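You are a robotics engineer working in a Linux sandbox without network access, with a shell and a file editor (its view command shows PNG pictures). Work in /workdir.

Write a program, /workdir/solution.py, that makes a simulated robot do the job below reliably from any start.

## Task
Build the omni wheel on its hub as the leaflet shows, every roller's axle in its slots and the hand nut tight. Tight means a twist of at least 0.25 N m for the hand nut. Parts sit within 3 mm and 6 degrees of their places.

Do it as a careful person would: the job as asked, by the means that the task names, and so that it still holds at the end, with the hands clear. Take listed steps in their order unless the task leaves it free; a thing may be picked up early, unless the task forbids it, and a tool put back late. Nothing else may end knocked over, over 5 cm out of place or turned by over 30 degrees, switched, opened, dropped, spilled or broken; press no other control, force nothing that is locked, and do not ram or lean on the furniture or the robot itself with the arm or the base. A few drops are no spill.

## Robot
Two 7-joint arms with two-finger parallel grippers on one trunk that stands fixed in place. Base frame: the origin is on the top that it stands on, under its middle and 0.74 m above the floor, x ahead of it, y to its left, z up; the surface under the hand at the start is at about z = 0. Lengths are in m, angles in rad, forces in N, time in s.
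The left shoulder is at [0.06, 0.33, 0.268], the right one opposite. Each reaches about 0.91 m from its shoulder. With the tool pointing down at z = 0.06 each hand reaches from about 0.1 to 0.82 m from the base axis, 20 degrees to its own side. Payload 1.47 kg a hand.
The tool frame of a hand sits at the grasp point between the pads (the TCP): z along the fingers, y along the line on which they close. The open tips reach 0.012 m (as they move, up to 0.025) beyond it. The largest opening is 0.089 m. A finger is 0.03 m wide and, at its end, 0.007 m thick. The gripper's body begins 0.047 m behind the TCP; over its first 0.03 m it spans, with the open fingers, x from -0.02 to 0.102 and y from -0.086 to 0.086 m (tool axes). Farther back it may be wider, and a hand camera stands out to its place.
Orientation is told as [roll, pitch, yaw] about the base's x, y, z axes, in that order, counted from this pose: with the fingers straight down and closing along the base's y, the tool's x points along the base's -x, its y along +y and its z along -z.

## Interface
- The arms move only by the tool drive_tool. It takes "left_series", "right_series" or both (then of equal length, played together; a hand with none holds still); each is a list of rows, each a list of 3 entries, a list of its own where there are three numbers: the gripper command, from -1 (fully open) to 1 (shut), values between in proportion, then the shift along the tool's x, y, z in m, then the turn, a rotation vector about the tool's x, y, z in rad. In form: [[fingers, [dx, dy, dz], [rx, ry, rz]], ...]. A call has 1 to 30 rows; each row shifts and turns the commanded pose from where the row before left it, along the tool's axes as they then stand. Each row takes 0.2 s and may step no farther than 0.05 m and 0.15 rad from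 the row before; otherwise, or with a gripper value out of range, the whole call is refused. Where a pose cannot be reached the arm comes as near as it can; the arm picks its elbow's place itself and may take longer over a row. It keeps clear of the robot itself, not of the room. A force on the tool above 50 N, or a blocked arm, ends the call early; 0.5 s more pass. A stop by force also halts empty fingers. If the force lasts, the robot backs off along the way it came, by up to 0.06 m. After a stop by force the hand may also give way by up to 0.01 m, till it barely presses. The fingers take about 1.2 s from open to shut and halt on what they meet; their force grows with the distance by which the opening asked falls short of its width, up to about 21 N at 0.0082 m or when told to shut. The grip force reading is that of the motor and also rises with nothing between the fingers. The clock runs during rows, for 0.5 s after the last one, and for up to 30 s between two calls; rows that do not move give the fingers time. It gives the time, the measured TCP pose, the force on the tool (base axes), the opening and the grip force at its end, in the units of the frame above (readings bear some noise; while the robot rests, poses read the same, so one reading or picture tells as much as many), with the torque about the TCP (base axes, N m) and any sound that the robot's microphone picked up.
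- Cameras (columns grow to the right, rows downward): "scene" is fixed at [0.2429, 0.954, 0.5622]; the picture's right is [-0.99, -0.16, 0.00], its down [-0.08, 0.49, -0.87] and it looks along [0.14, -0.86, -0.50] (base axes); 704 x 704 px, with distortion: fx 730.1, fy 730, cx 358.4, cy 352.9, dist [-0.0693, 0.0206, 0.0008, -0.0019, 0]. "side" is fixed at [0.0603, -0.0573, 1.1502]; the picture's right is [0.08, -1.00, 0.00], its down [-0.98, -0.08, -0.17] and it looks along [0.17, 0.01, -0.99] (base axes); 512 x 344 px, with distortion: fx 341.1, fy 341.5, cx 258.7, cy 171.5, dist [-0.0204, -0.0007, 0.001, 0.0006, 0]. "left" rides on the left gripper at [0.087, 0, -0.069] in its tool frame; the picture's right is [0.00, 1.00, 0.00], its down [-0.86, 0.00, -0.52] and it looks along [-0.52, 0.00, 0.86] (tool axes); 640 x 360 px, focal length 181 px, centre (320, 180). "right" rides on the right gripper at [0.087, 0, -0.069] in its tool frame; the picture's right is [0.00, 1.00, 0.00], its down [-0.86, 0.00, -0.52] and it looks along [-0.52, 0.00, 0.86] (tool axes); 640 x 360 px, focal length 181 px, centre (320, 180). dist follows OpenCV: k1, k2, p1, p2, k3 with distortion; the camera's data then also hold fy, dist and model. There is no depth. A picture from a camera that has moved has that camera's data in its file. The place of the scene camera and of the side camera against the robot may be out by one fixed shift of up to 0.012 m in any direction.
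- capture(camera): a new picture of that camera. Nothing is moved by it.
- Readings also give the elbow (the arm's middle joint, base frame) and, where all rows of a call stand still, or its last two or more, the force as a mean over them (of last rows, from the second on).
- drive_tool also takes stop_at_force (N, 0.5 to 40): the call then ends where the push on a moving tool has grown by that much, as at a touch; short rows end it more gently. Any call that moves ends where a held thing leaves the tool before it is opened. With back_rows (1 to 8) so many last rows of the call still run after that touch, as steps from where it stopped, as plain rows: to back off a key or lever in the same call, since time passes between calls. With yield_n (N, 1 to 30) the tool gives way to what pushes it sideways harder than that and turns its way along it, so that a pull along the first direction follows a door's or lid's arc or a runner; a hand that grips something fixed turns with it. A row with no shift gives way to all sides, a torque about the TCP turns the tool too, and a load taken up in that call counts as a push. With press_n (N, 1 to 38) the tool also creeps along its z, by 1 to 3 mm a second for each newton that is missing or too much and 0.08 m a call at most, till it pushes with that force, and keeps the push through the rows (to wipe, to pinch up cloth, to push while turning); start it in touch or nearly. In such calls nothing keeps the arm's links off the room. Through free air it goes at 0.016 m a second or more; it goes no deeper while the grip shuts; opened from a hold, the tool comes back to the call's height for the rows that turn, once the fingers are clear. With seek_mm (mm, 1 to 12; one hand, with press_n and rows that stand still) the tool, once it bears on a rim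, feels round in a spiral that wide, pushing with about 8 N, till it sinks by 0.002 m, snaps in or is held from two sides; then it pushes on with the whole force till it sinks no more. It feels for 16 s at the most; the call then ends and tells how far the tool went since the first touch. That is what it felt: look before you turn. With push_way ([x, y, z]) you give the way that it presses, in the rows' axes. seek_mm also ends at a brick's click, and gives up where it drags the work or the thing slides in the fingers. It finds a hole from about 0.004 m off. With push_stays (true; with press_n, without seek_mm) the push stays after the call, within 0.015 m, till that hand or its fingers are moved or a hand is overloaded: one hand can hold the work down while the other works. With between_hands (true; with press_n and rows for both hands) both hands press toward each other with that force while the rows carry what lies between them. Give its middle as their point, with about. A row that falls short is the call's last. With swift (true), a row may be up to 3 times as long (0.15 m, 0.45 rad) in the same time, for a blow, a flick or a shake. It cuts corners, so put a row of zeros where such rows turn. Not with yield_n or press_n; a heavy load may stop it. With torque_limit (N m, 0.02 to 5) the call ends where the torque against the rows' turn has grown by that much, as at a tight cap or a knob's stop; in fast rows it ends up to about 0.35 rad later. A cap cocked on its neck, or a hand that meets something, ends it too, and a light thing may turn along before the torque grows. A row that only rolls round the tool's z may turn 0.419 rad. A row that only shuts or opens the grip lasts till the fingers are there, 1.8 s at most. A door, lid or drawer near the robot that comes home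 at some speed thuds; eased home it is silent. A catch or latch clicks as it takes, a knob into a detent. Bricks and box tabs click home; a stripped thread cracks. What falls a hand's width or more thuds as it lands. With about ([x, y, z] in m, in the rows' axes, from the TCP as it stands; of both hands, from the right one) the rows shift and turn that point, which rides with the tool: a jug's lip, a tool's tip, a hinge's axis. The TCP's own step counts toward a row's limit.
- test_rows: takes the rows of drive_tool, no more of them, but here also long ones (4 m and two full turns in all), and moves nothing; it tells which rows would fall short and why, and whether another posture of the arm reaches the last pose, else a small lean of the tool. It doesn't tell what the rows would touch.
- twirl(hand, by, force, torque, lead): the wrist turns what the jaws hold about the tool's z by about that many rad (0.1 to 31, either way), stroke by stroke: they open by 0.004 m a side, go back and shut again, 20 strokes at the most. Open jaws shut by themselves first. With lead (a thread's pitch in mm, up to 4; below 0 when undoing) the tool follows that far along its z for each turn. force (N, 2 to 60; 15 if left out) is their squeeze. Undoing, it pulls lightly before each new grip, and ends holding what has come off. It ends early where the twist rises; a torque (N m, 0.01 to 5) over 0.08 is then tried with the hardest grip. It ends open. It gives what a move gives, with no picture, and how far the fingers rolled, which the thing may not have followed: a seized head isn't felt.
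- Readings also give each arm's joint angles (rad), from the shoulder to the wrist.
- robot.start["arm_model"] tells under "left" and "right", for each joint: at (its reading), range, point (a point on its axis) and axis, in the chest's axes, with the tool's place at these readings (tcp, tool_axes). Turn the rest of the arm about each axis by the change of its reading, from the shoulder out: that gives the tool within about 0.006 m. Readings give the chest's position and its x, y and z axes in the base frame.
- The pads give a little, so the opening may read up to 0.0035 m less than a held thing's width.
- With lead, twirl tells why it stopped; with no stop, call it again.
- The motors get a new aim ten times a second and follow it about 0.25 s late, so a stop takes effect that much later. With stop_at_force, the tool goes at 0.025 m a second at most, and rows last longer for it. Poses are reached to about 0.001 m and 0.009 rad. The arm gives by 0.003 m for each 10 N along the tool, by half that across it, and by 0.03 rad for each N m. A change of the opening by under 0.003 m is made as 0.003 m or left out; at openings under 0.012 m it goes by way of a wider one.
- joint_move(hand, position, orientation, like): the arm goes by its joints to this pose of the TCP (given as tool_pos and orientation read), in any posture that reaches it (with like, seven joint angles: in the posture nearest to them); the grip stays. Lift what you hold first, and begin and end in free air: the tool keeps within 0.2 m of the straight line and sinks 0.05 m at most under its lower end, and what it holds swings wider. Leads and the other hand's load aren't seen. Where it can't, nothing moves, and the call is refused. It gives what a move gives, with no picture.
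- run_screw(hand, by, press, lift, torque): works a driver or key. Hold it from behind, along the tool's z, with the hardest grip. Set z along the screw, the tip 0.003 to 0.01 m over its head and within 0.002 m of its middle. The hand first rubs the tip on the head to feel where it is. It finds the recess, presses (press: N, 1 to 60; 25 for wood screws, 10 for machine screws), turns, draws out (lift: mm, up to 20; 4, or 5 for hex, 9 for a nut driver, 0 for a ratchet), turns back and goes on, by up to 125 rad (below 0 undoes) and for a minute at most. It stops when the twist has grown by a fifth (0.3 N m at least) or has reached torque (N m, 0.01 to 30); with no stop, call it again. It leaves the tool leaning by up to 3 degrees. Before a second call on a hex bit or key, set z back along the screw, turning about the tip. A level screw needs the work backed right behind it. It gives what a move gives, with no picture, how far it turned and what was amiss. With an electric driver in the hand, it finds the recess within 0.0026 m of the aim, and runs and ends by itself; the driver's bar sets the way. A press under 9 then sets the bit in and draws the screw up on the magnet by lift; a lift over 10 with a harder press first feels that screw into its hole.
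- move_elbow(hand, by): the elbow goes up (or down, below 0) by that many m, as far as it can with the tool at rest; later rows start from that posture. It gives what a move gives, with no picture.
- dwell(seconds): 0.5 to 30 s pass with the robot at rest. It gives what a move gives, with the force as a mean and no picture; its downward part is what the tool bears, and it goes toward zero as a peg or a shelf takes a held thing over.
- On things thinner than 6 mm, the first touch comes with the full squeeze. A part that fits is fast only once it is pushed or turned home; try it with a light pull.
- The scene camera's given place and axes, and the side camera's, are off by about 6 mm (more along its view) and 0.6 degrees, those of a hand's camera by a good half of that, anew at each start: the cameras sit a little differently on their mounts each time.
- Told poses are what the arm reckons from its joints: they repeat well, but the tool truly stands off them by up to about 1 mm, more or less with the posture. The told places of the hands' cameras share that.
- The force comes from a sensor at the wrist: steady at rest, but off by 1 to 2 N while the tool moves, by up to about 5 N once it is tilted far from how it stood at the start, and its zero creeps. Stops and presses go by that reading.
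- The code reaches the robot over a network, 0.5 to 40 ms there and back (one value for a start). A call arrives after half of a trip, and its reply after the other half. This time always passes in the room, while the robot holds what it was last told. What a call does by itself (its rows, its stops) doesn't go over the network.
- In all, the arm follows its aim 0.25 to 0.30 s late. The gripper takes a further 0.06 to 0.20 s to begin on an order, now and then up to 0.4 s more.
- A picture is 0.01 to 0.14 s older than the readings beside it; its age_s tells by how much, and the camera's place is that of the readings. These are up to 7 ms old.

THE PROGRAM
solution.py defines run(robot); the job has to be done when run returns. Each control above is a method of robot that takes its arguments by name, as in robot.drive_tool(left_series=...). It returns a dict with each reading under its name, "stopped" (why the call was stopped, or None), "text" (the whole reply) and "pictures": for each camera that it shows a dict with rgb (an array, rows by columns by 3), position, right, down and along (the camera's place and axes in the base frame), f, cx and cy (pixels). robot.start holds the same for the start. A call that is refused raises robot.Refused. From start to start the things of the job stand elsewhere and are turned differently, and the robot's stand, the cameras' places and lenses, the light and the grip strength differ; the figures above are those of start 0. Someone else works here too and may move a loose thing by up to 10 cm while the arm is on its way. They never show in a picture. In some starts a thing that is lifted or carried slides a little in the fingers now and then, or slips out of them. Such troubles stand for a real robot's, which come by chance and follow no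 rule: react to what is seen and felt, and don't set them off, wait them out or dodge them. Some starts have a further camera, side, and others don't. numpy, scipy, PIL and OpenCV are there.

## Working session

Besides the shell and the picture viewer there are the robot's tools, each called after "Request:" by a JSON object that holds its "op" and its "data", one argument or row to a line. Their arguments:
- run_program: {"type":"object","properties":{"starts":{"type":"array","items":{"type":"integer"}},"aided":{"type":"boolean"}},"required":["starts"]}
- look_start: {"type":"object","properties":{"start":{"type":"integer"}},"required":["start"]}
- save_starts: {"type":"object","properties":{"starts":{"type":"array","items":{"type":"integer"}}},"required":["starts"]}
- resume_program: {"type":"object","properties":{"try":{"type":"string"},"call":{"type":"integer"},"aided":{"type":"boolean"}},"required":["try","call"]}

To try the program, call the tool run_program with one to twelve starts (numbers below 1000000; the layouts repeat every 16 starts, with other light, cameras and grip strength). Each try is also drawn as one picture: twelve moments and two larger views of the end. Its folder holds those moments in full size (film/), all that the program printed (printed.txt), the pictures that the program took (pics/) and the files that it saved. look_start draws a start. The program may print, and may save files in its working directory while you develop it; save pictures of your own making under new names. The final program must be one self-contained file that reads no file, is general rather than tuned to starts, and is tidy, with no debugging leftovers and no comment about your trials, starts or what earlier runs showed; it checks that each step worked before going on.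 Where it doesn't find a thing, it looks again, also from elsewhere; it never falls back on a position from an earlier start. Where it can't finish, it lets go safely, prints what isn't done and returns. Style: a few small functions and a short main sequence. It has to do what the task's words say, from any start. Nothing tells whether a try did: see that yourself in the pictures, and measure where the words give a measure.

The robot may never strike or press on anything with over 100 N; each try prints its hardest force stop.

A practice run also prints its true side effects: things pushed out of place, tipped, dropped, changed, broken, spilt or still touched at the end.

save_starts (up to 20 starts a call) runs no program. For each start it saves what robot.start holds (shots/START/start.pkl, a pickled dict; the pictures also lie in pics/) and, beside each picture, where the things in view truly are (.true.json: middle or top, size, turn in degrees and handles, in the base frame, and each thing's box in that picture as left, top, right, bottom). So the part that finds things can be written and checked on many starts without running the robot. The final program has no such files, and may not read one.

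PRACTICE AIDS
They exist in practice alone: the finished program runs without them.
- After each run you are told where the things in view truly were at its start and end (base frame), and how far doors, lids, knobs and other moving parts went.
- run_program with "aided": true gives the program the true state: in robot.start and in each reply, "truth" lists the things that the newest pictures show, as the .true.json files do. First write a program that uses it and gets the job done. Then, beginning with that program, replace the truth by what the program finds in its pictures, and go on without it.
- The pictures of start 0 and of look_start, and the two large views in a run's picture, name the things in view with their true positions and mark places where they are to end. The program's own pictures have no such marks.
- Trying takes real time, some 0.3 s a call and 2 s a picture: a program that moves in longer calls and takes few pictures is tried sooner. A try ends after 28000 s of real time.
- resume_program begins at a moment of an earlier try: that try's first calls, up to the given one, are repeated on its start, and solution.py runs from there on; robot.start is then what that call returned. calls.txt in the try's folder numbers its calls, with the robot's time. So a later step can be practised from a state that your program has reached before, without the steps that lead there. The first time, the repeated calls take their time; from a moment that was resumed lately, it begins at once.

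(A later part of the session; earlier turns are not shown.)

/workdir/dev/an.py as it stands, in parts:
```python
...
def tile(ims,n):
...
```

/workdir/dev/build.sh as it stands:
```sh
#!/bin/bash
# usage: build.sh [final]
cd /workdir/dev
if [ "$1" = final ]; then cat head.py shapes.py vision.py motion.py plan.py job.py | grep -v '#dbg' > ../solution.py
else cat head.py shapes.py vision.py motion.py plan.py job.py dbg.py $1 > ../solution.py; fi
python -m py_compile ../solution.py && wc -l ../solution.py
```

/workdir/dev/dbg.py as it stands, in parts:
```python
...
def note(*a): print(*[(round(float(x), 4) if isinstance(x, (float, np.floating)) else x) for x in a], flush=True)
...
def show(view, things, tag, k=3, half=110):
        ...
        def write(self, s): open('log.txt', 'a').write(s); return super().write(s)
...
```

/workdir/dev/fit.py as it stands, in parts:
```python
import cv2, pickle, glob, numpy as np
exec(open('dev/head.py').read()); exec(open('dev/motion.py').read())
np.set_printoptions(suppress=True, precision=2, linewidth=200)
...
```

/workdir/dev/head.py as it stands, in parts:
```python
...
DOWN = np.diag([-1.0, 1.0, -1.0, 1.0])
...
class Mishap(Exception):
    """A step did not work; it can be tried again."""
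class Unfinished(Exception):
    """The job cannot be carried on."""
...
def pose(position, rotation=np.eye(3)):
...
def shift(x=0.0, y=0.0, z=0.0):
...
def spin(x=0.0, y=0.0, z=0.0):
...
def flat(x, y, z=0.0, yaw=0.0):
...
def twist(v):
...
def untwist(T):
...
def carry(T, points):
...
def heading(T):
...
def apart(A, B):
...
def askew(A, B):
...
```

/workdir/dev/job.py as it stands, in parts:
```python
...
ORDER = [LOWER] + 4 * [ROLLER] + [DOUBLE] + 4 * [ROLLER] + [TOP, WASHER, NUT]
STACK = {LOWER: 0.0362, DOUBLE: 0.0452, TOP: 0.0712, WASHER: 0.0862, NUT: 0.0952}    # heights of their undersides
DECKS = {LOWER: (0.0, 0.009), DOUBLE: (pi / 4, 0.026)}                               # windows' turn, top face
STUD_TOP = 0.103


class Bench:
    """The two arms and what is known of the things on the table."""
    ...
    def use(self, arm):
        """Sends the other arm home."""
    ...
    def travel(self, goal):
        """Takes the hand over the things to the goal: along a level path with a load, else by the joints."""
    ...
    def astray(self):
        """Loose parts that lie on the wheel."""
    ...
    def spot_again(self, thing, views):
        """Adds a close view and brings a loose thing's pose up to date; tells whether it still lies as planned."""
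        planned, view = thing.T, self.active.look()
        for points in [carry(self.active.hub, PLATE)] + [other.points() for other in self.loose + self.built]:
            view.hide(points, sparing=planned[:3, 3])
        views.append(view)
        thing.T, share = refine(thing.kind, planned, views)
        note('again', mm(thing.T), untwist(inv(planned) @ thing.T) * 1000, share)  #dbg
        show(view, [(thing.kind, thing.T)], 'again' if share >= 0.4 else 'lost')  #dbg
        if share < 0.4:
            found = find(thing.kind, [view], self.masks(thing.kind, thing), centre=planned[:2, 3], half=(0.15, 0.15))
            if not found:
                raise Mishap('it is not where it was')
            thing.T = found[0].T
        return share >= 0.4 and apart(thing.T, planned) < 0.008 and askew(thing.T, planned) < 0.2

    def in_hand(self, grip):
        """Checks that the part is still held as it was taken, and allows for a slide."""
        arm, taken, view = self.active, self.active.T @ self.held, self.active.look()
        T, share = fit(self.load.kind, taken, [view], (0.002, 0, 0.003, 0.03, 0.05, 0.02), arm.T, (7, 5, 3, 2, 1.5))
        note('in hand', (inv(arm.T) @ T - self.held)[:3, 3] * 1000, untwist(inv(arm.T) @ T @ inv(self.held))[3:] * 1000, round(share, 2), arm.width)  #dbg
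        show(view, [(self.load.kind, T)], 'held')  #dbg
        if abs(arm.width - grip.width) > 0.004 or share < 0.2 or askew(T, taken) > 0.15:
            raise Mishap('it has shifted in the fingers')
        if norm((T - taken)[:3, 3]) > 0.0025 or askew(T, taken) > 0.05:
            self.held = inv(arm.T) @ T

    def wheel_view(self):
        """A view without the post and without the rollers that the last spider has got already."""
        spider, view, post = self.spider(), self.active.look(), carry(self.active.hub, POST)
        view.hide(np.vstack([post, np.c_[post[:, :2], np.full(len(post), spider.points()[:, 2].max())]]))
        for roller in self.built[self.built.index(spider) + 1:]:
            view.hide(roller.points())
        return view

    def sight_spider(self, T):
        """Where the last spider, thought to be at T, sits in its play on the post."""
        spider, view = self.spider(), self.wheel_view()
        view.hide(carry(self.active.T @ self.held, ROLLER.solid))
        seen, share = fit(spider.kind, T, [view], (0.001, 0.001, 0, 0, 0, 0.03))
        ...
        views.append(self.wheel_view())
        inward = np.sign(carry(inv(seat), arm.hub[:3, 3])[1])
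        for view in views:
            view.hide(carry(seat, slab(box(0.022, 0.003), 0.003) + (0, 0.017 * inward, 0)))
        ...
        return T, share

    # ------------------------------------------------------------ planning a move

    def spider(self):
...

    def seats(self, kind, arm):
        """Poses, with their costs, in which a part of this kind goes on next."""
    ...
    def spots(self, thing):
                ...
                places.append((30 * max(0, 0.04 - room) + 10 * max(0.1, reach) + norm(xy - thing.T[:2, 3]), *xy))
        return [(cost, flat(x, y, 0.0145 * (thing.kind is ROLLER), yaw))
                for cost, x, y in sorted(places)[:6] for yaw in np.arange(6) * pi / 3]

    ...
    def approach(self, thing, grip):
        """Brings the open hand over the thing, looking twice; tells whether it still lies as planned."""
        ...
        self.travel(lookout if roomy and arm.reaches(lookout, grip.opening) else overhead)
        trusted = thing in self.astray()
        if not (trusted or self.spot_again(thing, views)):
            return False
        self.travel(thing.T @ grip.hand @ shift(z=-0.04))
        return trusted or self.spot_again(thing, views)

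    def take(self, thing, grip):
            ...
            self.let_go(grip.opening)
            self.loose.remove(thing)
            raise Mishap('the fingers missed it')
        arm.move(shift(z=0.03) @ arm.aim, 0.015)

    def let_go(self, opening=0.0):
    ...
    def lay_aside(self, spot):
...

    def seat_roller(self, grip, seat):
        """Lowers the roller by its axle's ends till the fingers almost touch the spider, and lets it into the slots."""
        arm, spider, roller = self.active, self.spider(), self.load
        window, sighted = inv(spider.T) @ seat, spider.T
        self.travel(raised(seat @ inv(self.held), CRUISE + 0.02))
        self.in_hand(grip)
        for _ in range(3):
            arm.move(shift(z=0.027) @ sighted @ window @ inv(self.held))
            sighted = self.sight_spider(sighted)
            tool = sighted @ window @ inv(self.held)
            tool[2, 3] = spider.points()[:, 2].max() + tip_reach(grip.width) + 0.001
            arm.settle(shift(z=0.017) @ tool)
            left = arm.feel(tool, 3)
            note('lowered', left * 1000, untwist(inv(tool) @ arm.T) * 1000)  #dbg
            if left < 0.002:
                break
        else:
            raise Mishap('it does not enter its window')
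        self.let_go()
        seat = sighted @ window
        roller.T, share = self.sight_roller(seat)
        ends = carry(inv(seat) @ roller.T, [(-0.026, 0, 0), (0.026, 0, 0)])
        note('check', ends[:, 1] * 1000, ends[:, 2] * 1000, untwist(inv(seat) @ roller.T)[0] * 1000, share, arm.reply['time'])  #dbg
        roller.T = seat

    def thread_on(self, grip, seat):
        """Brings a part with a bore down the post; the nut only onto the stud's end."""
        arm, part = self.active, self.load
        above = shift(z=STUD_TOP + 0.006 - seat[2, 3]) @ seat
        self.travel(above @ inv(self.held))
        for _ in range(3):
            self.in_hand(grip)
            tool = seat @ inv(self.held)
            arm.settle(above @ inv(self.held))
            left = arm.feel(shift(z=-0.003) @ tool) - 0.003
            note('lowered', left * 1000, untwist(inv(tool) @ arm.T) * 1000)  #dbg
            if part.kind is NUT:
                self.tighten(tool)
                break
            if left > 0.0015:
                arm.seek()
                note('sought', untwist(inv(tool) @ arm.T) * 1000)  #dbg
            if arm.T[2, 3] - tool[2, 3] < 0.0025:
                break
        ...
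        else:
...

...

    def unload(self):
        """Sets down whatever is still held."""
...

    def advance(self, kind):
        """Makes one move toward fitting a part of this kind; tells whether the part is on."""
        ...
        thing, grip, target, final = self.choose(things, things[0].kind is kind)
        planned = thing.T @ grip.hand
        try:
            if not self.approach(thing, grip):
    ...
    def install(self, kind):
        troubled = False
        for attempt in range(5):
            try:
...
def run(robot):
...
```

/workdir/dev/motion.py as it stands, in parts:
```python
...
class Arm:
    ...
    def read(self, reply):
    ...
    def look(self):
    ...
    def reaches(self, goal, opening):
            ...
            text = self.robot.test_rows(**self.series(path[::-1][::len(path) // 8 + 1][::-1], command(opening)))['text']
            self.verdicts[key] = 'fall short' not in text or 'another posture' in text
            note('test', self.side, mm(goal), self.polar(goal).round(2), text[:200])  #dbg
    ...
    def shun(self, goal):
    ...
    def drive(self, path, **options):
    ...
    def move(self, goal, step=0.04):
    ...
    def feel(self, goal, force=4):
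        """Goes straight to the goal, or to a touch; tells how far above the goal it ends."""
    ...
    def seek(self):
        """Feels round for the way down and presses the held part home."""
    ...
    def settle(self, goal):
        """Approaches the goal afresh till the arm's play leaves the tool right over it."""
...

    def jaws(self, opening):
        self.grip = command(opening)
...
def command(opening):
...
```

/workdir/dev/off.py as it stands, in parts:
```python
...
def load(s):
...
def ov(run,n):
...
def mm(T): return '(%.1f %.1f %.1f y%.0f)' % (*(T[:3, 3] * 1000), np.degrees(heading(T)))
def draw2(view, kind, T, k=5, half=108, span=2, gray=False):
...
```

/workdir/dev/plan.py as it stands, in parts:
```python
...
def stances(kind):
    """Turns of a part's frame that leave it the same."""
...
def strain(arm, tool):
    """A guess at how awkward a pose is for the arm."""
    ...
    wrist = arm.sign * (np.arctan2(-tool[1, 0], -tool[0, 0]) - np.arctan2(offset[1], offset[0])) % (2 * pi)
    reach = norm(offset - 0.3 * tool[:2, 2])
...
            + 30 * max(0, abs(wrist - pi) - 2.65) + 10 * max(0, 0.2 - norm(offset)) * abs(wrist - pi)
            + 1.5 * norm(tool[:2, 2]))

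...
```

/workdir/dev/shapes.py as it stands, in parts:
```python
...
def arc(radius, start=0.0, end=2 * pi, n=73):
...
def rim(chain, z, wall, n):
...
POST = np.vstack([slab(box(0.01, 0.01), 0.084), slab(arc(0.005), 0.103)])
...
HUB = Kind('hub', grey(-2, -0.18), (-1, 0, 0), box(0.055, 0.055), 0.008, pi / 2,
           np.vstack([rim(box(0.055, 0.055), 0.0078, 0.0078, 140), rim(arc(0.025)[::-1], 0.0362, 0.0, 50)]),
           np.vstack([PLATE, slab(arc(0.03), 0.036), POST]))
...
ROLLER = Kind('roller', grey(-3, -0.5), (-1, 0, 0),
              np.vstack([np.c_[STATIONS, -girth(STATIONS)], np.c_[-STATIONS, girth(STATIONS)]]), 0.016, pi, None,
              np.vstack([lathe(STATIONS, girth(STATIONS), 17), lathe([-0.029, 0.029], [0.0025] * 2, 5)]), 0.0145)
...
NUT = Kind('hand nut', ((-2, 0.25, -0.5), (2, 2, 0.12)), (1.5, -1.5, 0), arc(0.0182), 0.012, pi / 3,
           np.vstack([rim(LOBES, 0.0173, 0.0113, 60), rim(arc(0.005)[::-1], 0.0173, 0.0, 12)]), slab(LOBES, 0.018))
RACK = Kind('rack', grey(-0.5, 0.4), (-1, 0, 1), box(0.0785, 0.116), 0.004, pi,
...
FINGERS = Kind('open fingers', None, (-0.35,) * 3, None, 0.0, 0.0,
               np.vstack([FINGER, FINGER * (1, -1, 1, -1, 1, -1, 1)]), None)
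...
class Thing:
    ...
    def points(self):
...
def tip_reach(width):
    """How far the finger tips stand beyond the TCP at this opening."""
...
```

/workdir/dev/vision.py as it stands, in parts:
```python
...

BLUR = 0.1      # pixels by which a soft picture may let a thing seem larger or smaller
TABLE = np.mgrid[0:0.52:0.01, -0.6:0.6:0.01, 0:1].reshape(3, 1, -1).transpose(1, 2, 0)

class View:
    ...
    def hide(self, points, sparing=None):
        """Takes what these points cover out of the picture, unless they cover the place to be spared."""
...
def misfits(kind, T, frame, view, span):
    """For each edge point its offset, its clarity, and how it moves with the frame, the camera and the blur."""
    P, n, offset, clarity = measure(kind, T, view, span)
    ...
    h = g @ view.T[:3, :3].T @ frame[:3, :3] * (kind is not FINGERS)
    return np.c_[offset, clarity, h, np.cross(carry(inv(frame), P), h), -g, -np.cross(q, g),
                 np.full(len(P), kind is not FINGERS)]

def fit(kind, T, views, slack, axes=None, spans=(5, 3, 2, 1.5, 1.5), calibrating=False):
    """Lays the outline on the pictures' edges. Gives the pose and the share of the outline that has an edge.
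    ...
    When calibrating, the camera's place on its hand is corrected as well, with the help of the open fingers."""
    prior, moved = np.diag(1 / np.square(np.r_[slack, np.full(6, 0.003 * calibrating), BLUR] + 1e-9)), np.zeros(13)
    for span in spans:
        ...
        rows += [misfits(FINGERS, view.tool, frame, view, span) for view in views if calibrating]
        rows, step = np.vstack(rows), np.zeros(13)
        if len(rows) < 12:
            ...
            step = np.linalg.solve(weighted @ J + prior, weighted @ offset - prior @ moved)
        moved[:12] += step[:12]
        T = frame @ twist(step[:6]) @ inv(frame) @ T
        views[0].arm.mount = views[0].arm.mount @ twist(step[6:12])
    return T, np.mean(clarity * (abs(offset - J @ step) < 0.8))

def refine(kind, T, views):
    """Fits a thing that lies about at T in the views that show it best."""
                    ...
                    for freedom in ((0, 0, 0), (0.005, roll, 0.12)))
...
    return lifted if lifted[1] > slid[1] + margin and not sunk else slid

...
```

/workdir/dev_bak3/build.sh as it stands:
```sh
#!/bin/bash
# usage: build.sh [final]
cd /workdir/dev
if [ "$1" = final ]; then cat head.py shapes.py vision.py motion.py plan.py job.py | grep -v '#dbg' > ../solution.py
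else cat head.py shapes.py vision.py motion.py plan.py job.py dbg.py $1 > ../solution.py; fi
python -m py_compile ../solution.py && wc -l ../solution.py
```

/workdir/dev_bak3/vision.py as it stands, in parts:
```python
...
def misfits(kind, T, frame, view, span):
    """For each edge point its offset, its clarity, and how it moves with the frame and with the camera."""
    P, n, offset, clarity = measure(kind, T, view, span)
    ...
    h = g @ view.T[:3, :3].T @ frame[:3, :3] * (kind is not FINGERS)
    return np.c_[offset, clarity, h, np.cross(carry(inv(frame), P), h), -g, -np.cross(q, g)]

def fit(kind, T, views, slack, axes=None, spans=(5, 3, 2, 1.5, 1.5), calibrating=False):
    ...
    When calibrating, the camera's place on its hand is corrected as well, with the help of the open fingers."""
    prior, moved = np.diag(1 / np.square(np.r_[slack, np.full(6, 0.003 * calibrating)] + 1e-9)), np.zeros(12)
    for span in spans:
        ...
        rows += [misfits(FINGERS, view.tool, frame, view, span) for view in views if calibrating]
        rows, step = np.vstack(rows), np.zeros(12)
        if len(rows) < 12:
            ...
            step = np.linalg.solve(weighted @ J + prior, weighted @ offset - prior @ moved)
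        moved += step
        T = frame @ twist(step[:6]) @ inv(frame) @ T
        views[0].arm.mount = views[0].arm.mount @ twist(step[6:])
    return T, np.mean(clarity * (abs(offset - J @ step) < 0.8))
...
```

```bash
cd /workdir && python - <<'EOF'
def rep(a, b):
    global s
    assert s.count(a) == 1, a
    s = s.replace(a, b)
def between(a, b, new):
    global s
    i, j = s.index(a), s.index(b)
    s = s[:i] + new + s[j:]
s = open('dev/vision.py').read()
rep('''how it moves with the frame, the camera and the blur."""''', '''how it moves with the frame and with the camera."""''')
rep("-g, -np.cross(q, g),\n                 np.full(len(P), kind is not FINGERS)]", "-g, -np.cross(q, g)]")
rep("np.full(6, 0.003 * calibrating), BLUR] + 1e-9)), np.zeros(13)", "np.full(6, 0.003 * calibrating)] + 1e-9)), np.zeros(12)")
rep("np.vstack(rows), np.zeros(13)", "np.vstack(rows), np.zeros(12)")
rep("        moved[:12] += step[:12]\n", "        moved += step\n")
rep("twist(step[6:12])", "twist(step[6:])")
rep("BLUR = 0.1      # pixels by which a soft picture may let a thing seem larger or smaller\n", "")
rep("    sunk = lifted[0][2, 3] < kind.rest - 0.002\n    return lifted if lifted[1] > slid[1] + margin and not sunk else slid",
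    "    return lifted if lifted[1] > slid[1] + margin and lifted[0][2, 3] > kind.rest - 0.0015 else slid")
rep('''def refine(''', '''def support(kind, T, view):
    """The share of the outline that has an edge in this view, give or take the camera's error."""
    return fit(kind, T, [view], (0.0005, 0.0005, 0.0005, 0, 0, 0), spans=(2, 1.5))[1]


def refine(''')
open('dev/vision.py', 'w').write(s)

s = open('dev/motion.py').read()
rep("'fall short' not in text or 'another posture' in text", "'fall short' not in text or 'another posture' in text and 'would meet' not in text")
open('dev/motion.py', 'w').write(s)

s = open('dev/plan.py').read()
rep('''    reach = norm(offset - 0.3 * tool[:2, 2])
    return (25 * max(0, 0.25 - reach, reach - 0.68) + 40 * max(0, 0.2 - norm(tool[:2, 3] - arm.base * (1, -1)))
''', '''    reach = norm(offset - 0.3 * tool[:2, 2])
    room = min(norm(tool[:2, 3] + x * tool[:2, 0] - arm.base * (1, -1)) for x in (0, 0.06))
    return (25 * max(0, 0.25 - reach, reach - 0.68) + 40 * max(0, 0.2 - room)
''')
open('dev/plan.py', 'w').write(s)

s = open('dev/job.py').read()
rep("0.0145 * (thing.kind is ROLLER)", "thing.kind.rest")
rep('''        thing.T, share = refine(thing.kind, planned, views)
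''', '''        thing.T = refine(thing.kind, planned, views)[0]
        share = support(thing.kind, thing.T, view)
''')
between('    def in_hand(', '    # ------------------------------------------------------------ planning', '''    def in_hand(self, grip):
        """Checks that the part is still held as it was taken, and allows for a slide. Gives the view."""
        arm, taken, view = self.active, self.active.T @ self.held, self.active.look()
        T, share = fit(self.load.kind, taken, [view], (0.0005, 0, 0.004, 0.02, 0.03, 0.02), arm.T, (9, 6, 4, 2, 1.5))
        note('in hand', (inv(arm.T) @ T - self.held)[:3, 3] * 1000, untwist(inv(arm.T) @ T @ inv(self.held))[3:] * 1000, round(share, 2), arm.width)  #dbg
        show(view, [(self.load.kind, T)], 'held')  #dbg
        if abs(arm.width - grip.width) > 0.004 or share < 0.25 or askew(T, taken) > 0.12:
            raise Mishap('it has shifted in the fingers')
        if norm((T - taken)[:3, 3]) > 0.0025:
            self.held = pose(carry(inv(arm.T), T[:3, 3]), self.held[:3, :3])
        return view

    def sight_spider(self, view):
        """Where the last spider sits in its play on the post."""
        spider, post = self.spider(), carry(self.active.hub, POST)
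        view.hide(np.vstack([post, np.c_[post[:, :2], np.full(len(post), spider.points()[:, 2].max())]]))
        view.hide(carry(self.active.T @ self.held, ROLLER.solid))
        T, share = fit(spider.kind, spider.T, [view], (0.001, 0.001, 0, 0, 0, 0.05))
        note('spider', untwist(inv(spider.T) @ T) * 1000, share)  #dbg
        show(view, [(spider.kind, T)], 'spider')  #dbg
        return T if share > 0.3 else spider.T

''')
between('    def seat_roller(', '    def thread_on(', '''    def seat_roller(self, grip, seat):
        """Lowers the roller by its axle's ends till the fingers almost touch the spider, and lets it into the slots."""
        arm, spider = self.active, self.spider()
        deck = spider.points()[:, 2].max()
        lookout = pose([*arm.hub[:2, 3], deck + 0.135], (seat @ inv(self.held))[:3, :3])
        for _ in range(3):
            self.travel(lookout)
            view = self.in_hand(grip)
            place = self.sight_spider(view) @ inv(spider.T) @ seat
            tool = place @ inv(self.held)
            tool[2, 3] = deck + tip_reach(grip.width) + 0.0012
            arm.move(shift(z=0.08) @ tool)
            arm.settle(shift(z=0.018) @ tool)
            left = arm.feel(tool, 3)
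            note('lowered', left * 1000, untwist(inv(tool) @ arm.T) * 1000)  #dbg
            if left < 0.002:
                break
        else:
            raise Mishap('it does not enter its window')
        arm.jaws(grip.width + 0.007)
        self.gauge(tool, deck)
        self.load.T = place
        self.let_go()
        show(arm.look(), [(ROLLER, place)], 'check')  #dbg

    def gauge(self, tool, deck):
        """Shuts the fingers just above the spider: only with the axle down in its slots do they reach the barrel."""
        arm = self.active
        for opening, expected in ((0.052, 0.052), (0.036, 0.043)):
            arm.move(pose([*tool[:2, 3], deck + tip_reach(expected) + 0.0012], tool[:3, :3]))
            arm.jaws(opening)
            note('check', arm.width, (arm.T[2, 3] - deck - tip_reach(arm.width)) * 1000, arm.reply[arm.side + '_force'], arm.reply['time'])  #dbg
            if abs(arm.width - expected) > 0.003:
                raise Mishap('its axle is not in the slots')

    def level_spider(self):
        """Presses the last spider home, with a finger on either side of the post."""
        arm, spider = self.active, self.spider()
        tools = [T @ shift(z=DECKS[spider.kind][1] + tip_reach(0.03)) @ DOWN
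                 for T in (arm.hub @ shift(z=STACK[spider.kind]) @ stance for stance in stances(HUB))]
        tool = min(tools, key=lambda T: strain(arm, T))
        arm.jaws(0.03)
        self.travel(shift(z=0.07) @ tool)
        arm.feel(shift(z=-0.002) @ tool)
        arm.move(shift(z=0.07) @ tool)

''')
rep("            if arm.T[2, 3] - tool[2, 3] < 0.0025:", "            if arm.T[2, 3] - tool[2, 3] < 0.004:")
between('''        planned = thing.T @ grip.hand
        try:''', '''        self.loose.remove(thing)
        self.built.append(thing)''', '''        source, goal = thing.T @ grip.hand, shift(z=0.01) @ target @ grip.hand
        try:
            if not self.approach(thing, grip):
                return False
            self.take(thing, grip)
            if not final:
                self.lay_aside(target)
                return False
            (self.seat_roller if kind is ROLLER else self.thread_on)(grip, target)
        except Mishap as mishap:
            self.active.shun(goal if self.load and 'out of reach' in str(mishap) else source)
            raise
''')
rep('''        trusted = thing in self.astray()
        if not (trusted or self.spot_again(thing, views)):
            return False
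        self.travel(thing.T @ grip.hand @ shift(z=-0.04))
        return trusted or self.spot_again(thing, views)
''', '''        if not self.spot_again(thing, views):
            return False
        self.travel(thing.T @ grip.hand @ shift(z=-0.04))
        return self.spot_again(thing, views)
''')
open('dev/job.py', 'w').write(s)
EOF
cat > dev/resume.py <<'EOF'
def restore(robot, run, kinds, loose):
    import re
    bench = Bench(robot)
    for l in run.strip().splitlines():
        arm = bench.arms[l.split()[1] == 'right']
        x, y = [float(v) / 1000 for v in re.search(r'\((\S+) (\S+)', l).groups()]
        arm.hub = flat(x, y); arm.mount = twist(np.array(re.search(r'\[(.*)\]', l)[1].split(), float) / 1000)
    hub = bench.arms[0].hub
    bench.fixed = [Thing(HUB, hub)]
    for kind in ORDER[:kinds]:
        bench.built.append(Thing(kind, bench.seats(kind, bench.arms[0])[0][1]))
    bench.loose = [Thing(k, flat(x, y, k.rest, np.radians(a))) for k, x, y, a in loose]
    bench.active = max(bench.arms, key=lambda a: apart(a.T, a.home))
    for a in bench.arms:
        if a is not bench.active: a.aim = a.home if apart(a.T, a.home) < .005 else a.aim
        a.grip = command(a.width)
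    return bench
EOF
grep calib runs/019_start5/log.txt; grep -n 'PLAN hand' runs/019_start5/log.txt | cut -c1-50;  awk '$2>490 && $2<500' runs/019_start5/calls.txt
```

```text
calib left (295.4 49.8 0.0 y-0) [ 3.03  0.22 -4.91 -0.42  0.65  2.24] 0.863
calib right (294.9 49.8 -0.0 y0) [ 0.59 -0.02  3.64 -3.72  1.52  0.58] 0.8069
161:PLAN hand nut right 2.4 (505.0 -64.4 -0.0 y36)
436 490.4 s drive_tool
437 494.3 s drive_tool
438 495.9 s drive_tool
439 496.8 s drive_tool
440 496.8 s capture
441 496.9 s test_rows
442 496.9 s test_rows
443 497.8 s drive_tool
444 497.8 s test_rows
445 498.8 s drive_tool
```

```bash
cd /workdir && cat dev/resume.py > dev/x1.py && cat >> dev/x1.py <<'EOF'
def _run(robot):
    bench = restore(robot, '''calib left (295.4 49.8 0.0 y-0) [ 3.03  0.22 -4.91 -0.42  0.65  2.24] 0.863
calib right (294.9 49.8 -0.0 y0) [ 0.59 -0.02  3.64 -3.72  1.52  0.58] 0.8069''', 12, [(NUT, .505, -.0644, 36)])
    def tighten(tool):
        arm = bench.active
        for _ in range(6):
            reply = arm.read(robot.twirl(hand=arm.side, by=12, force=15, torque=0.4, lead=1.5))
            print('TW', reply['text'][:330]); print('TW', reply['stopped'], untwist(inv(tool) @ arm.T) * 1000, arm.width, reply['time'], reply[arm.side + '_force'], reply[arm.side + '_ft_torque'])
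            arm.aim = arm.T
            show(arm.look(), [(NUT, arm.T @ bench.held)], 'nut')
            if reply['stopped']: break
    bench.tighten = tighten
    bench.advance(NUT)
    bench.use(None)
EOF
dev/build.sh x1.py
```

```text
1074 ../solution.py
```

Request:
{"op": "resume_program", "data": {
  "try": "019_start5",
  "call": 440
}}

```text
start 5: the program ran to its end; ended at 671 s after 35 calls; force stops 0; side effects: none; picture: runs/020_start5/film.png
truly, at the start (base frame, m): lower spider middle [0.213, 0.176, 0.005], turned 145.0 degrees; double spider middle [0.445, 0.164, 0.013], turned -175.0 degrees; top spider middle [0.433, 0.332, 0.008], turned 144.0 degrees; wheel roller middle [0.396, 0.051, 0.014], turned 173.0 degrees; wheel roller middle [0.461, -0.177, 0.015], turned -90.0 degrees; wheel roller middle [0.28, -0.377, 0.014], turned -166.0 degrees; wheel roller middle [0.177, -0.268, 0.014], turned -172.0 degrees; wheel roller middle [0.466, 0.048, 0.014], turned -139.0 degrees; wheel roller middle [0.464, -0.365, 0.014], turned -60.0 degrees; wheel roller middle [0.198, -0.06, 0.014], turned -136.0 degrees; wheel roller middle [0.363, -0.183, 0.018], turned 174.0 degrees; thick washer middle [0.502, -0.258, 0.005], turned 121.0 degrees; hand nut middle [0.505, -0.065, 0.009], turned -23.0 degrees; wheel hub middle [0.295, 0.05, 0.062], turned -90.0 degrees; wheel leaflet middle [0.678, 0.065, 0.133], turned -91.0 degrees; tennis ball middle [0.255, 0.336, 0.037], turned 93.0 degrees
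truly, at the end (base frame, m): lower spider middle [0.295, 0.05, 0.04], turned 1.0 degrees; double spider middle [0.295, 0.05, 0.058], turned -179.0 degrees; top spider middle [0.295, 0.05, 0.078], turned 91.0 degrees; wheel roller middle [0.342, 0.051, 0.042], turned -178.0 degrees; wheel roller middle [0.329, 0.018, 0.068], turned -44.0 degrees; wheel roller middle [0.261, 0.082, 0.068], turned -44.0 degrees; wheel roller middle [0.327, 0.084, 0.068], turned -134.0 degrees; wheel roller middle [0.293, 0.097, 0.042], turned -88.0 degrees; wheel roller middle [0.296, 0.003, 0.042], turned -89.0 degrees; wheel roller middle [0.248, 0.049, 0.042], turned 1.0 degrees; wheel roller middle [0.263, 0.016, 0.068], turned 46.0 degrees; thick washer middle [0.296, 0.05, 0.09], turned -156.0 degrees; hand nut middle [0.295, 0.05, 0.104], turned -3.0 degrees; tennis ball middle [0.255, 0.336, 0.037], turned 93.0 degrees; small green dish middle [0.255, 0.336, 0.01], turned -87.0 degrees
TW time: 570.5
left_tool_pos: [0.2794, 0.5802, 0.2798]
left_orientation: [-0.002, 0.002, 2.601]
left_force: [0.2, -0.3, 0.7]
left_mean force: [0.08, -0.33, 0.61]
left_ft_torque: [0.03, 0.02, -0.01]
left_grip_width: 0.0509
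left_grasp_force: 0.1
left_joint angles: [-0.506, -0.522, -0.279, 2.358, -0.143, 1.29, -1.251]
left_elbow: [-0.
TW None [  -0.32    0.05   -4.7    -8.76   -1.37 -561.91] 0.0509 570.5 [0.2, 0.2, 0.3] [-0.02, 0.03, -0.01]
TW time: 624.0
left_tool_pos: [0.2794, 0.5802, 0.2798]
left_orientation: [-0.002, 0.002, 2.601]
left_force: [0.1, -0.3, 0.7]
left_mean force: [-0.01, -0.21, 0.65]
left_ft_torque: [0.03, 0.0, -0.01]
left_grip_width: 0.0509
left_grasp_force: 0.0
left_joint angles: [-0.506, -0.522, -0.281, 2.358, -0.143, 1.29, -1.251]
left_elbow: [-0.
TW None [    0.84     0.03    -2.      -9.72    -1.18 -1125.1 ] 0.0509 624.0 [0.0, -0.2, 0.6] [0.03, 0.0, -0.01]
TW time: 663.5
left_tool_pos: [0.2794, 0.5802, 0.2798]
left_orientation: [-0.002, 0.002, 2.601]
left_force: [0.2, -0.1, 0.6]
left_mean force: [0.15, -0.27, 0.73]
left_ft_torque: [0.02, 0.02, -0.01]
left_grip_width: 0.0509
left_grasp_force: 0.0
left_joint angles: [-0.506, -0.522, -0.281, 2.358, -0.143, 1.29, -1.251]
left_elbow: [-0.
TW the twist at the wrist rose to the torque asked for [   0.57   -0.71   -0.5   -13.95  -18.64 -985.93] 0.0509 663.5 [0.0, -0.2, 0.3] [0.04, 0.0, -0.
```

```bash
cd /workdir && dev/lg 020_start5 1 8 200; grep -v '^left_\|^TW time' runs/020_start5/log.txt | tail -4 | cut -c1-300; tail -8 runs/020_start5/calls.txt
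cat dev/resume.py > dev/x1.py && cat >> dev/x1.py <<'EOF'
def _run(robot):
    arm = Arm(robot, 'right'); arm.grip = command(arm.width)
    def st(tag): print('T', tag, round(heading(inv(T0) @ arm.T), 3), arm.width, arm.reply['right_ft_torque'], arm.reply['right_force'], (arm.reply['stopped'] or '')[:60])
    T0 = arm.T; st('start')
    print([k for k in robot.start if not k.startswith(('left_','right_'))], robot.start['text'][-400:])
    arm.jaws(0.0); st('shut')
    for d in [0.03] * 4 + [-0.03] * 14:
        arm.drive([arm.aim @ spin(z=d)] * 2); st(d)
    arm.jaws(0.06)
EOF
dev/build.sh x1.py
```

```text
PLAN hand nut right 2.4 (505.0 -64.4 0.0 y36) [0. 0. -0.03 0. 0. -1.05] 0.035 0.049 seat (294.9 49.8 95.2 y60) [0.52 0.54 0.03 5.15 0. -0. 0. ] [0.45 1.02 0.12 5.21 0. -0. 0. ] 496.8
again (505.0 -64.3 -0.0 y37) [0.07 0.07 -0. -0. 0. 23.99] 0.9583
again (505.0 -64.8 -0.0 y37) [-0.29 -0.42 -0. -0. 0. -5.21] 0.8867
grasp 0.0349 0.0341 (505.4 -64.3 28.4 y-83) [0.36 0.52 -0.08]
in hand [-0.29 0. 1.64] [8.45 34.97 0.61] 0.81 0.0341
lowered 7.3 [-0.35 -0.09 -7.3 -0. 0. 2.1 ]
TW time: 570.5
left_tool_pos: [0.2794, 0.5802, 0.2798]
lowered 7.3 [-0.35 -0.09 -7.3  -0.    0.    2.1 ]
TW None [  -0.32    0.05   -4.7    -8.76   -1.37 -561.91] 0.0509 570.5 [0.2, 0.2, 0.3] [-0.02, 0.03, -0.01]
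TW None [    0.84     0.03    -2.      -9.72    -1.18 -1125.1 ] 0.0509 624.0 [0.0, -0.2, 0.6] [0.03, 0.0, -0.01]
TW the twist at the wrist rose to the torque asked for [   0.57   -0.71   -0.5   -13.95  -18.64 -985.93] 0.0509 663.5 [0.0, -0.2, 0.3] [0.04, 0.0, -0.01]
468 663.5 s twirl
469 663.5 s capture
470 664.5 s drive_tool
471 665.5 s drive_tool
472 665.5 s capture
473 666.4 s drive_tool
474 669.8 s joint_move
475 670.5 s drive_tool
1069 ../solution.py
```

View /workdir/runs/020_start5/film.png

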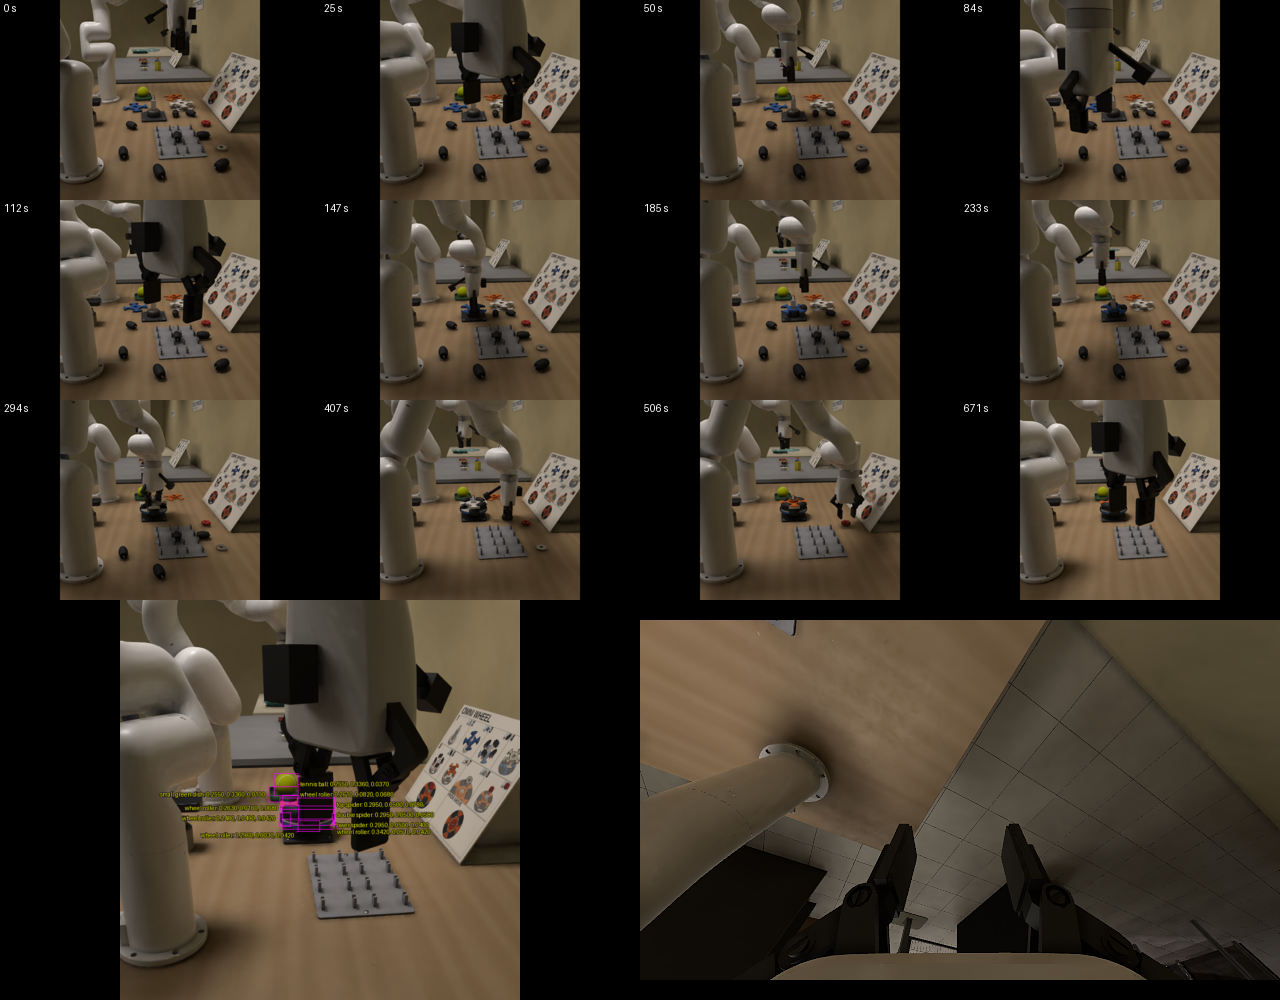

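Request:
{"op": "resume_program", "data": {
  "try": "020_start5",
  "call": 468
}}

```text
start 5: the program ran to its end; ended at 684 s after 20 calls; force stops 0; side effects: none; picture: runs/021_start5/film.png
truly, at the start (base frame, m): lower spider middle [0.213, 0.176, 0.005], turned 145.0 degrees; double spider middle [0.445, 0.164, 0.013], turned -175.0 degrees; top spider middle [0.433, 0.332, 0.008], turned 144.0 degrees; wheel roller middle [0.396, 0.051, 0.014], turned 173.0 degrees; wheel roller middle [0.461, -0.177, 0.015], turned -90.0 degrees; wheel roller middle [0.28, -0.377, 0.014], turned -166.0 degrees; wheel roller middle [0.177, -0.268, 0.014], turned -172.0 degrees; wheel roller middle [0.466, 0.048, 0.014], turned -139.0 degrees; wheel roller middle [0.464, -0.365, 0.014], turned -60.0 degrees; wheel roller middle [0.198, -0.06, 0.014], turned -136.0 degrees; wheel roller middle [0.363, -0.183, 0.018], turned 174.0 degrees; thick washer middle [0.502, -0.258, 0.005], turned 121.0 degrees; hand nut middle [0.505, -0.065, 0.009], turned -23.0 degrees; wheel hub middle [0.295, 0.05, 0.062], turned -90.0 degrees; wheel leaflet middle [0.678, 0.065, 0.133], turned -91.0 degrees; tennis ball middle [0.255, 0.336, 0.037], turned 93.0 degrees
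truly, at the end (base frame, m): lower spider middle [0.295, 0.05, 0.04], turned 3.0 degrees; double spider middle [0.295, 0.05, 0.058], turned -177.0 degrees; top spider middle [0.295, 0.05, 0.078], turned 93.0 degrees; wheel roller middle [0.342, 0.053, 0.042], turned -177.0 degrees; wheel roller middle [0.33, 0.019, 0.068], turned -42.0 degrees; wheel roller middle [0.26, 0.081, 0.068], turned -42.0 degrees; wheel roller middle [0.326, 0.085, 0.068], turned -132.0 degrees; wheel roller middle [0.292, 0.097, 0.042], turned -87.0 degrees; wheel roller middle [0.297, 0.003, 0.042], turned -87.0 degrees; wheel roller middle [0.248, 0.048, 0.042], turned 3.0 degrees; wheel roller middle [0.264, 0.015, 0.068], turned 48.0 degrees; thick washer middle [0.296, 0.05, 0.09], turned -151.0 degrees; hand nut middle [0.295, 0.05, 0.104], turned 13.0 degrees; tennis ball middle [0.255, 0.336, 0.037], turned 93.0 degrees; small green dish middle [0.255, 0.336, 0.01], turned -87.0 degrees; wheel leaflet middle [0.678, 0.065, 0.133], turned -91.0 degrees
T start 0.0 0.0509 [0.04, 0.0, -0.01] [0.0, -0.2, 0.3] the twist at the wrist rose to the torque asked for
['stopped', 'text', 'time', 'chest position', 'chest axes', 'fingers rolled', 'strokes', 'pictures', 'arm_model'] -0.26, 0.37]
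right_ft_torque: [0.04, 0.0, -0.01]
right_grip_width: 0.0509
right_grasp_force: 0.0
right_joint angles: [0.574, 0.089, 0.44, 2.264, -0.031, 0.812, 1.096]
right_elbow: [0.109, -0.271, 0.5559]
chest position: [-0.0001, 0.0, 0.2681]
chest axes: [[1.0, 0.0, 0.0], [0.0, 1.0, 0.0], [0.0, 0.0, 1.0]]
fingers rolled: 6.667
strokes: 5
stopped: the twist at the wrist rose to the torque asked for
T shut 0.0 0.0341 [0.05, 0.03, 0.01] [0.2, -0.5, 0.4] 
T 0.03 0.025 0.0341 [0.0, 0.1, 0.03] [0.4, 0.1, 0.5] 
T 0.03 0.053 0.0341 [-0.04, 0.04, 0.12] [0.4, -0.4, 0.6] 
T 0.03 0.077 0.0341 [-0.01, 0.02, 0.37] [0.4, -0.5, 0.5] 
T 0.03 0.103 0.0341 [-0.01, 0.05, 0.37] [0.5, -0.4, 0.9] 
T -0.03 0.089 0.0341 [0.02, 0.03, -0.06] [0.2, -0.3, 0.9] 
T -0.03 0.06 0.0341 [0.02, 0.01, -0.04] [0.2, -0.2, 0.5] 
T -0.03 0.037 0.0341 [-0.01, 0.11, -0.27] [0.5, 0.3, 0.7] 
T -0.03 0.007 0.0341 [0.02, 0.08, -0.25] [0.4, 0.1, 0.9] 
T -0.03 -0.023 0.0341 [0.0, 0.01, -0.25] [0.0, 0.2, 0.5] 
T -0.03 -0.052 0.0341 [0.02, 0.02, -0.27] [0.0, 0.1, 0.8] 
T -0.03 -0.083 0.0341 [0.03, 0.02, -0.21] [0.1, 0.1, 0.5] 
T -0.03 -0.113 0.0341 [0.05, 0.0, -0.21] [-0.1, -0.1, 0.8] 
T -0.03 -0.144 0.0341 [0.08, 0.02, -0.23] [0.1, -0.2, 1.0] 
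T -0.03 -0.176 0.0341 [0.0, 0.1, -0.2] [0.6, 0.3, 0.6] 
T -0.03 -0.205 0.0341 [0.02, 0.03, -0.19] [0.1, 0.2, 0.5] 
T -0.03 -0.237 0.0341 [0.0, 0.05, -0.2] [0.2, 0.3, 0.4] 
T -0.03 -0.268 0.0341 [0.02, 0.12, -0.22] [0.6, 0.2, 0.4] 
T -0.03 -0.3 0.0341 [-0.04, 0.06, -0.24] [0.2, 0.7, 0.3]
```

```bash
cd /workdir
cat > /tmp/t7.py <<'EOF'
exec(open('/workdir/dev/off.py').read())
ims=[]
for f in sorted(glob.glob('runs/020_start5/ov/*_nut.pkl'))+sorted(glob.glob('runs/020_start5/ov/*_check.pkl')):
    v,t=ov('020_start5',int(f.split('/')[-1][:3])); T=t[0][1]
    for z in (.0952,.099,.103):
        T0=flat(.2949,.0498,z,heading(v.tool)+pi/3*2)
        T1,sh=fit(NUT,T0,[v],(.0005,.0005,.005,0,0,.2),None,(9,6,4,2,1.5)); print(f[-12:],mm(T),mm(T1),round(sh,2))
    ims.append(draw2(v,NUT,T1,k=4,half=60))
cv2.imwrite('v/a.png',tile(ims,4))
EOF
python /tmp/t7.py
```

```text
/004_nut.pkl (294.6 50.0 99.9 y92) (294.7 49.9 98.3 y92) 0.74
/004_nut.pkl (294.6 50.0 99.9 y92) (294.8 49.9 98.3 y92) 0.75
/004_nut.pkl (294.6 50.0 99.9 y92) (294.8 49.8 98.4 y92) 0.75
/005_nut.pkl (295.3 49.2 97.2 y124) (295.9 50.4 96.6 y125) 0.83
/005_nut.pkl (295.3 49.2 97.2 y124) (295.8 50.4 96.6 y125) 0.81
/005_nut.pkl (295.3 49.2 97.2 y124) (295.9 50.4 96.7 y125) 0.85
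/006_nut.pkl (295.3 49.9 95.7 y116) (295.9 49.9 94.8 y117) 0.78
/006_nut.pkl (295.3 49.9 95.7 y116) (295.8 49.9 94.7 y117) 0.79
/006_nut.pkl (295.3 49.9 95.7 y116) (295.8 49.9 94.7 y117) 0.76
07_check.pkl (294.9 49.8 95.2 y60) (296.2 50.1 95.9 y117) 0.52
07_check.pkl (294.9 49.8 95.2 y60) (296.2 50.0 96.0 y117) 0.53
07_check.pkl (294.9 49.8 95.2 y60) (296.2 50.0 95.9 y118) 0.49
```

View /workdir/v/a.png

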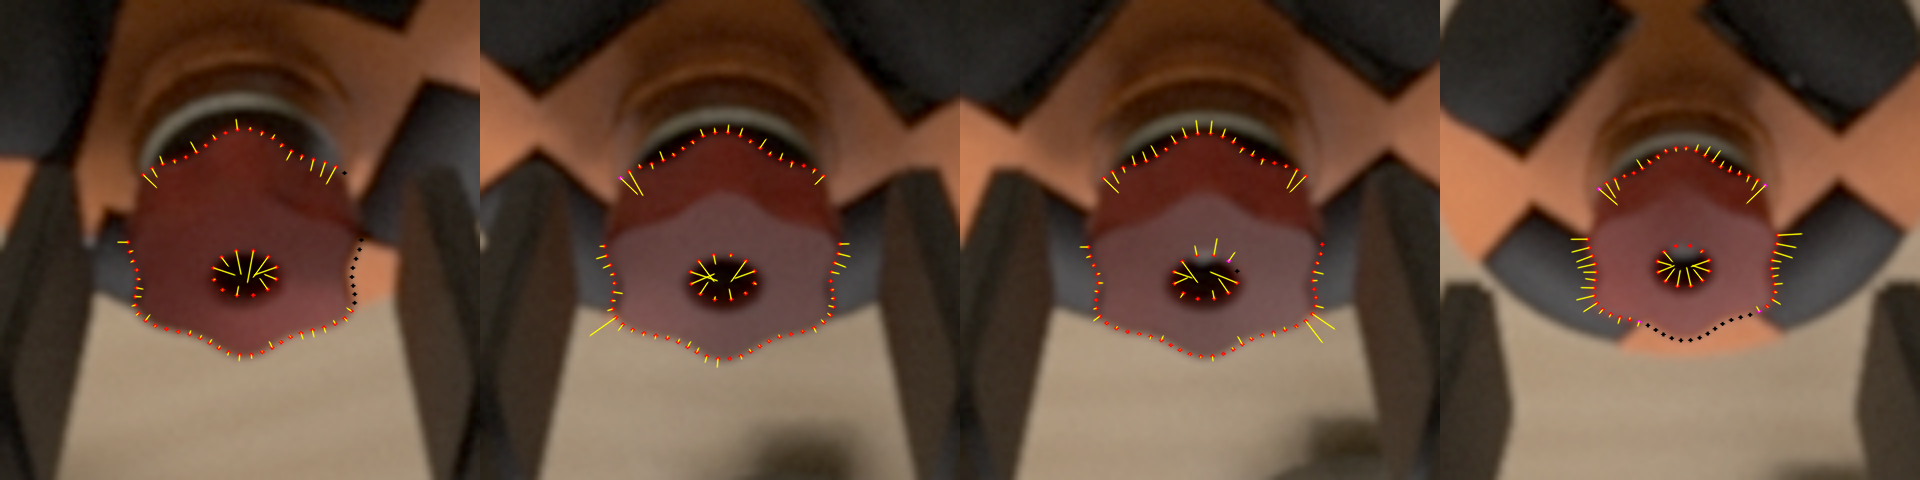

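```bash
cd /workdir && python - <<'EOF'
def rep(a, b):
    global s
    assert s.count(a) == 1, a
    s = s.replace(a, b)
def between(a, b, new):
    global s
    i, j = s.index(a), s.index(b)
    s = s[:i] + new + s[j:]
s = open('dev/shapes.py').read()
rep("rim(arc(0.005)[::-1], 0.0173", "rim(arc(0.0046)[::-1], 0.0173")
open('dev/shapes.py', 'w').write(s)
s = open('dev/motion.py').read()
rep('''    def jaws(self''', '''    def twirl(self, by, torque):
        """Turns a nut stroke by stroke along its thread; tells why it stopped, if it did."""
        reply = self.read(self.robot.twirl(hand=self.side, by=by, torque=torque, lead=float(np.sign(by)) * 1.5))
        self.aim, self.grip = self.T, command(self.width)
        note('twirl', by, reply['stopped'], reply['fingers rolled'], mm(self.T), self.width, reply['time'])  #dbg
        return reply['stopped'] or ''

    def jaws(self''')
open('dev/motion.py', 'w').write(s)
s = open('dev/job.py').read()
between('    def thread_on(', '    def unload(', '''    def lower_on_post(self, grip, seat):
        """Brings a part with a bore down over the stud till it touches; tells how far above its seat that is."""
        arm, above = self.active, shift(z=STUD_TOP + 0.006 - seat[2, 3]) @ seat
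        if apart(arm.aim @ self.held, seat) > 0.01:
            self.travel(above @ inv(self.held))
        else:
            arm.move(above @ inv(self.held), 0.01)
        self.in_hand(grip)
        arm.settle(above @ inv(self.held))
        left = arm.feel(shift(z=-0.003) @ seat @ inv(self.held)) - 0.003
        note('lowered', left * 1000, untwist(inv(seat @ inv(self.held)) @ arm.T) * 1000)  #dbg
        return left

    def slide_on(self, grip, seat):
        """Puts a spider or the washer on the stack."""
        arm = self.active
        for _ in range(3):
            if self.lower_on_post(grip, seat) > 0.0015:
                arm.seek()
                note('sought', untwist(inv(seat @ inv(self.held)) @ arm.T) * 1000)  #dbg
            if abs((arm.T @ self.held - seat)[2, 3]) < 0.004:
                self.load.T = seat
                return self.let_go()
        raise Mishap('it does not go down the post')

    def screw_on(self, grip, seat):
        """Runs the nut down the stud, following its height by eye, till it is tight."""
        arm = self.active
        self.lower_on_post(grip, seat)
        for _ in range(7):
            stopped = arm.twirl(12, TIGHT)
            view = arm.look()
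            T, share = fit(NUT, arm.T @ self.held, [view], (0.0005, 0.0005, 0.005, 0, 0, 0.2), spans=(9, 6, 4, 2, 1.5))
            note('check', mm(T), share)  #dbg
            show(view, [(NUT, T)], 'nut')  #dbg
            if 'nothing' in stopped:
                raise Mishap('it fell off the stud')
            if 'torque asked' in stopped:
                if T[2, 3] - seat[2, 3] > 0.003:
                    break
                return self.let_go()
            arm.move(flat(*seat[:2, 3], max(T[2, 3], seat[2, 3]), heading(arm.T @ self.held)) @ inv(self.held))
        arm.twirl(-31, 2 * TIGHT)
        if arm.width > grip.width + 0.004:
            self.let_go()
            raise Unfinished('the hand nut neither gets tight nor comes off')
        arm.jaws(0.0)
        raise Mishap('it does not run down the stud')

''')
rep("(self.seat_roller if kind is ROLLER else self.thread_on)(grip, target)", "{ROLLER: self.seat_roller, NUT: self.screw_on}.get(kind, self.slide_on)(grip, target)")
rep("STUD_TOP = 0.103\n", "STUD_TOP = 0.103\nTIGHT = 0.5             # N m, twice the least twist that counts as tight\n")
rep("for attempt in range(5):", "for attempt in range(10):")
open('dev/job.py', 'w').write(s)
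EOF
cat dev/resume.py > dev/x1.py && cat >> dev/x1.py <<'EOF'
def _run(robot):
    bench = restore(robot, '''calib left (295.4 49.8 0.0 y-0) [ 3.03  0.22 -4.91 -0.42  0.65  2.24] 0.863
calib right (297.4 49.8 -0.0 y0) [ 0.59 -0.02  3.64 -3.72  1.52  0.58] 0.8069''', 12, [(NUT, .505, -.0644, 36)])
    try: bench.advance(NUT)
    except Mishap as m: print(m)
    bench.use(None)
EOF
dev/build.sh x1.py
```

```text
1088 ../solution.py
```

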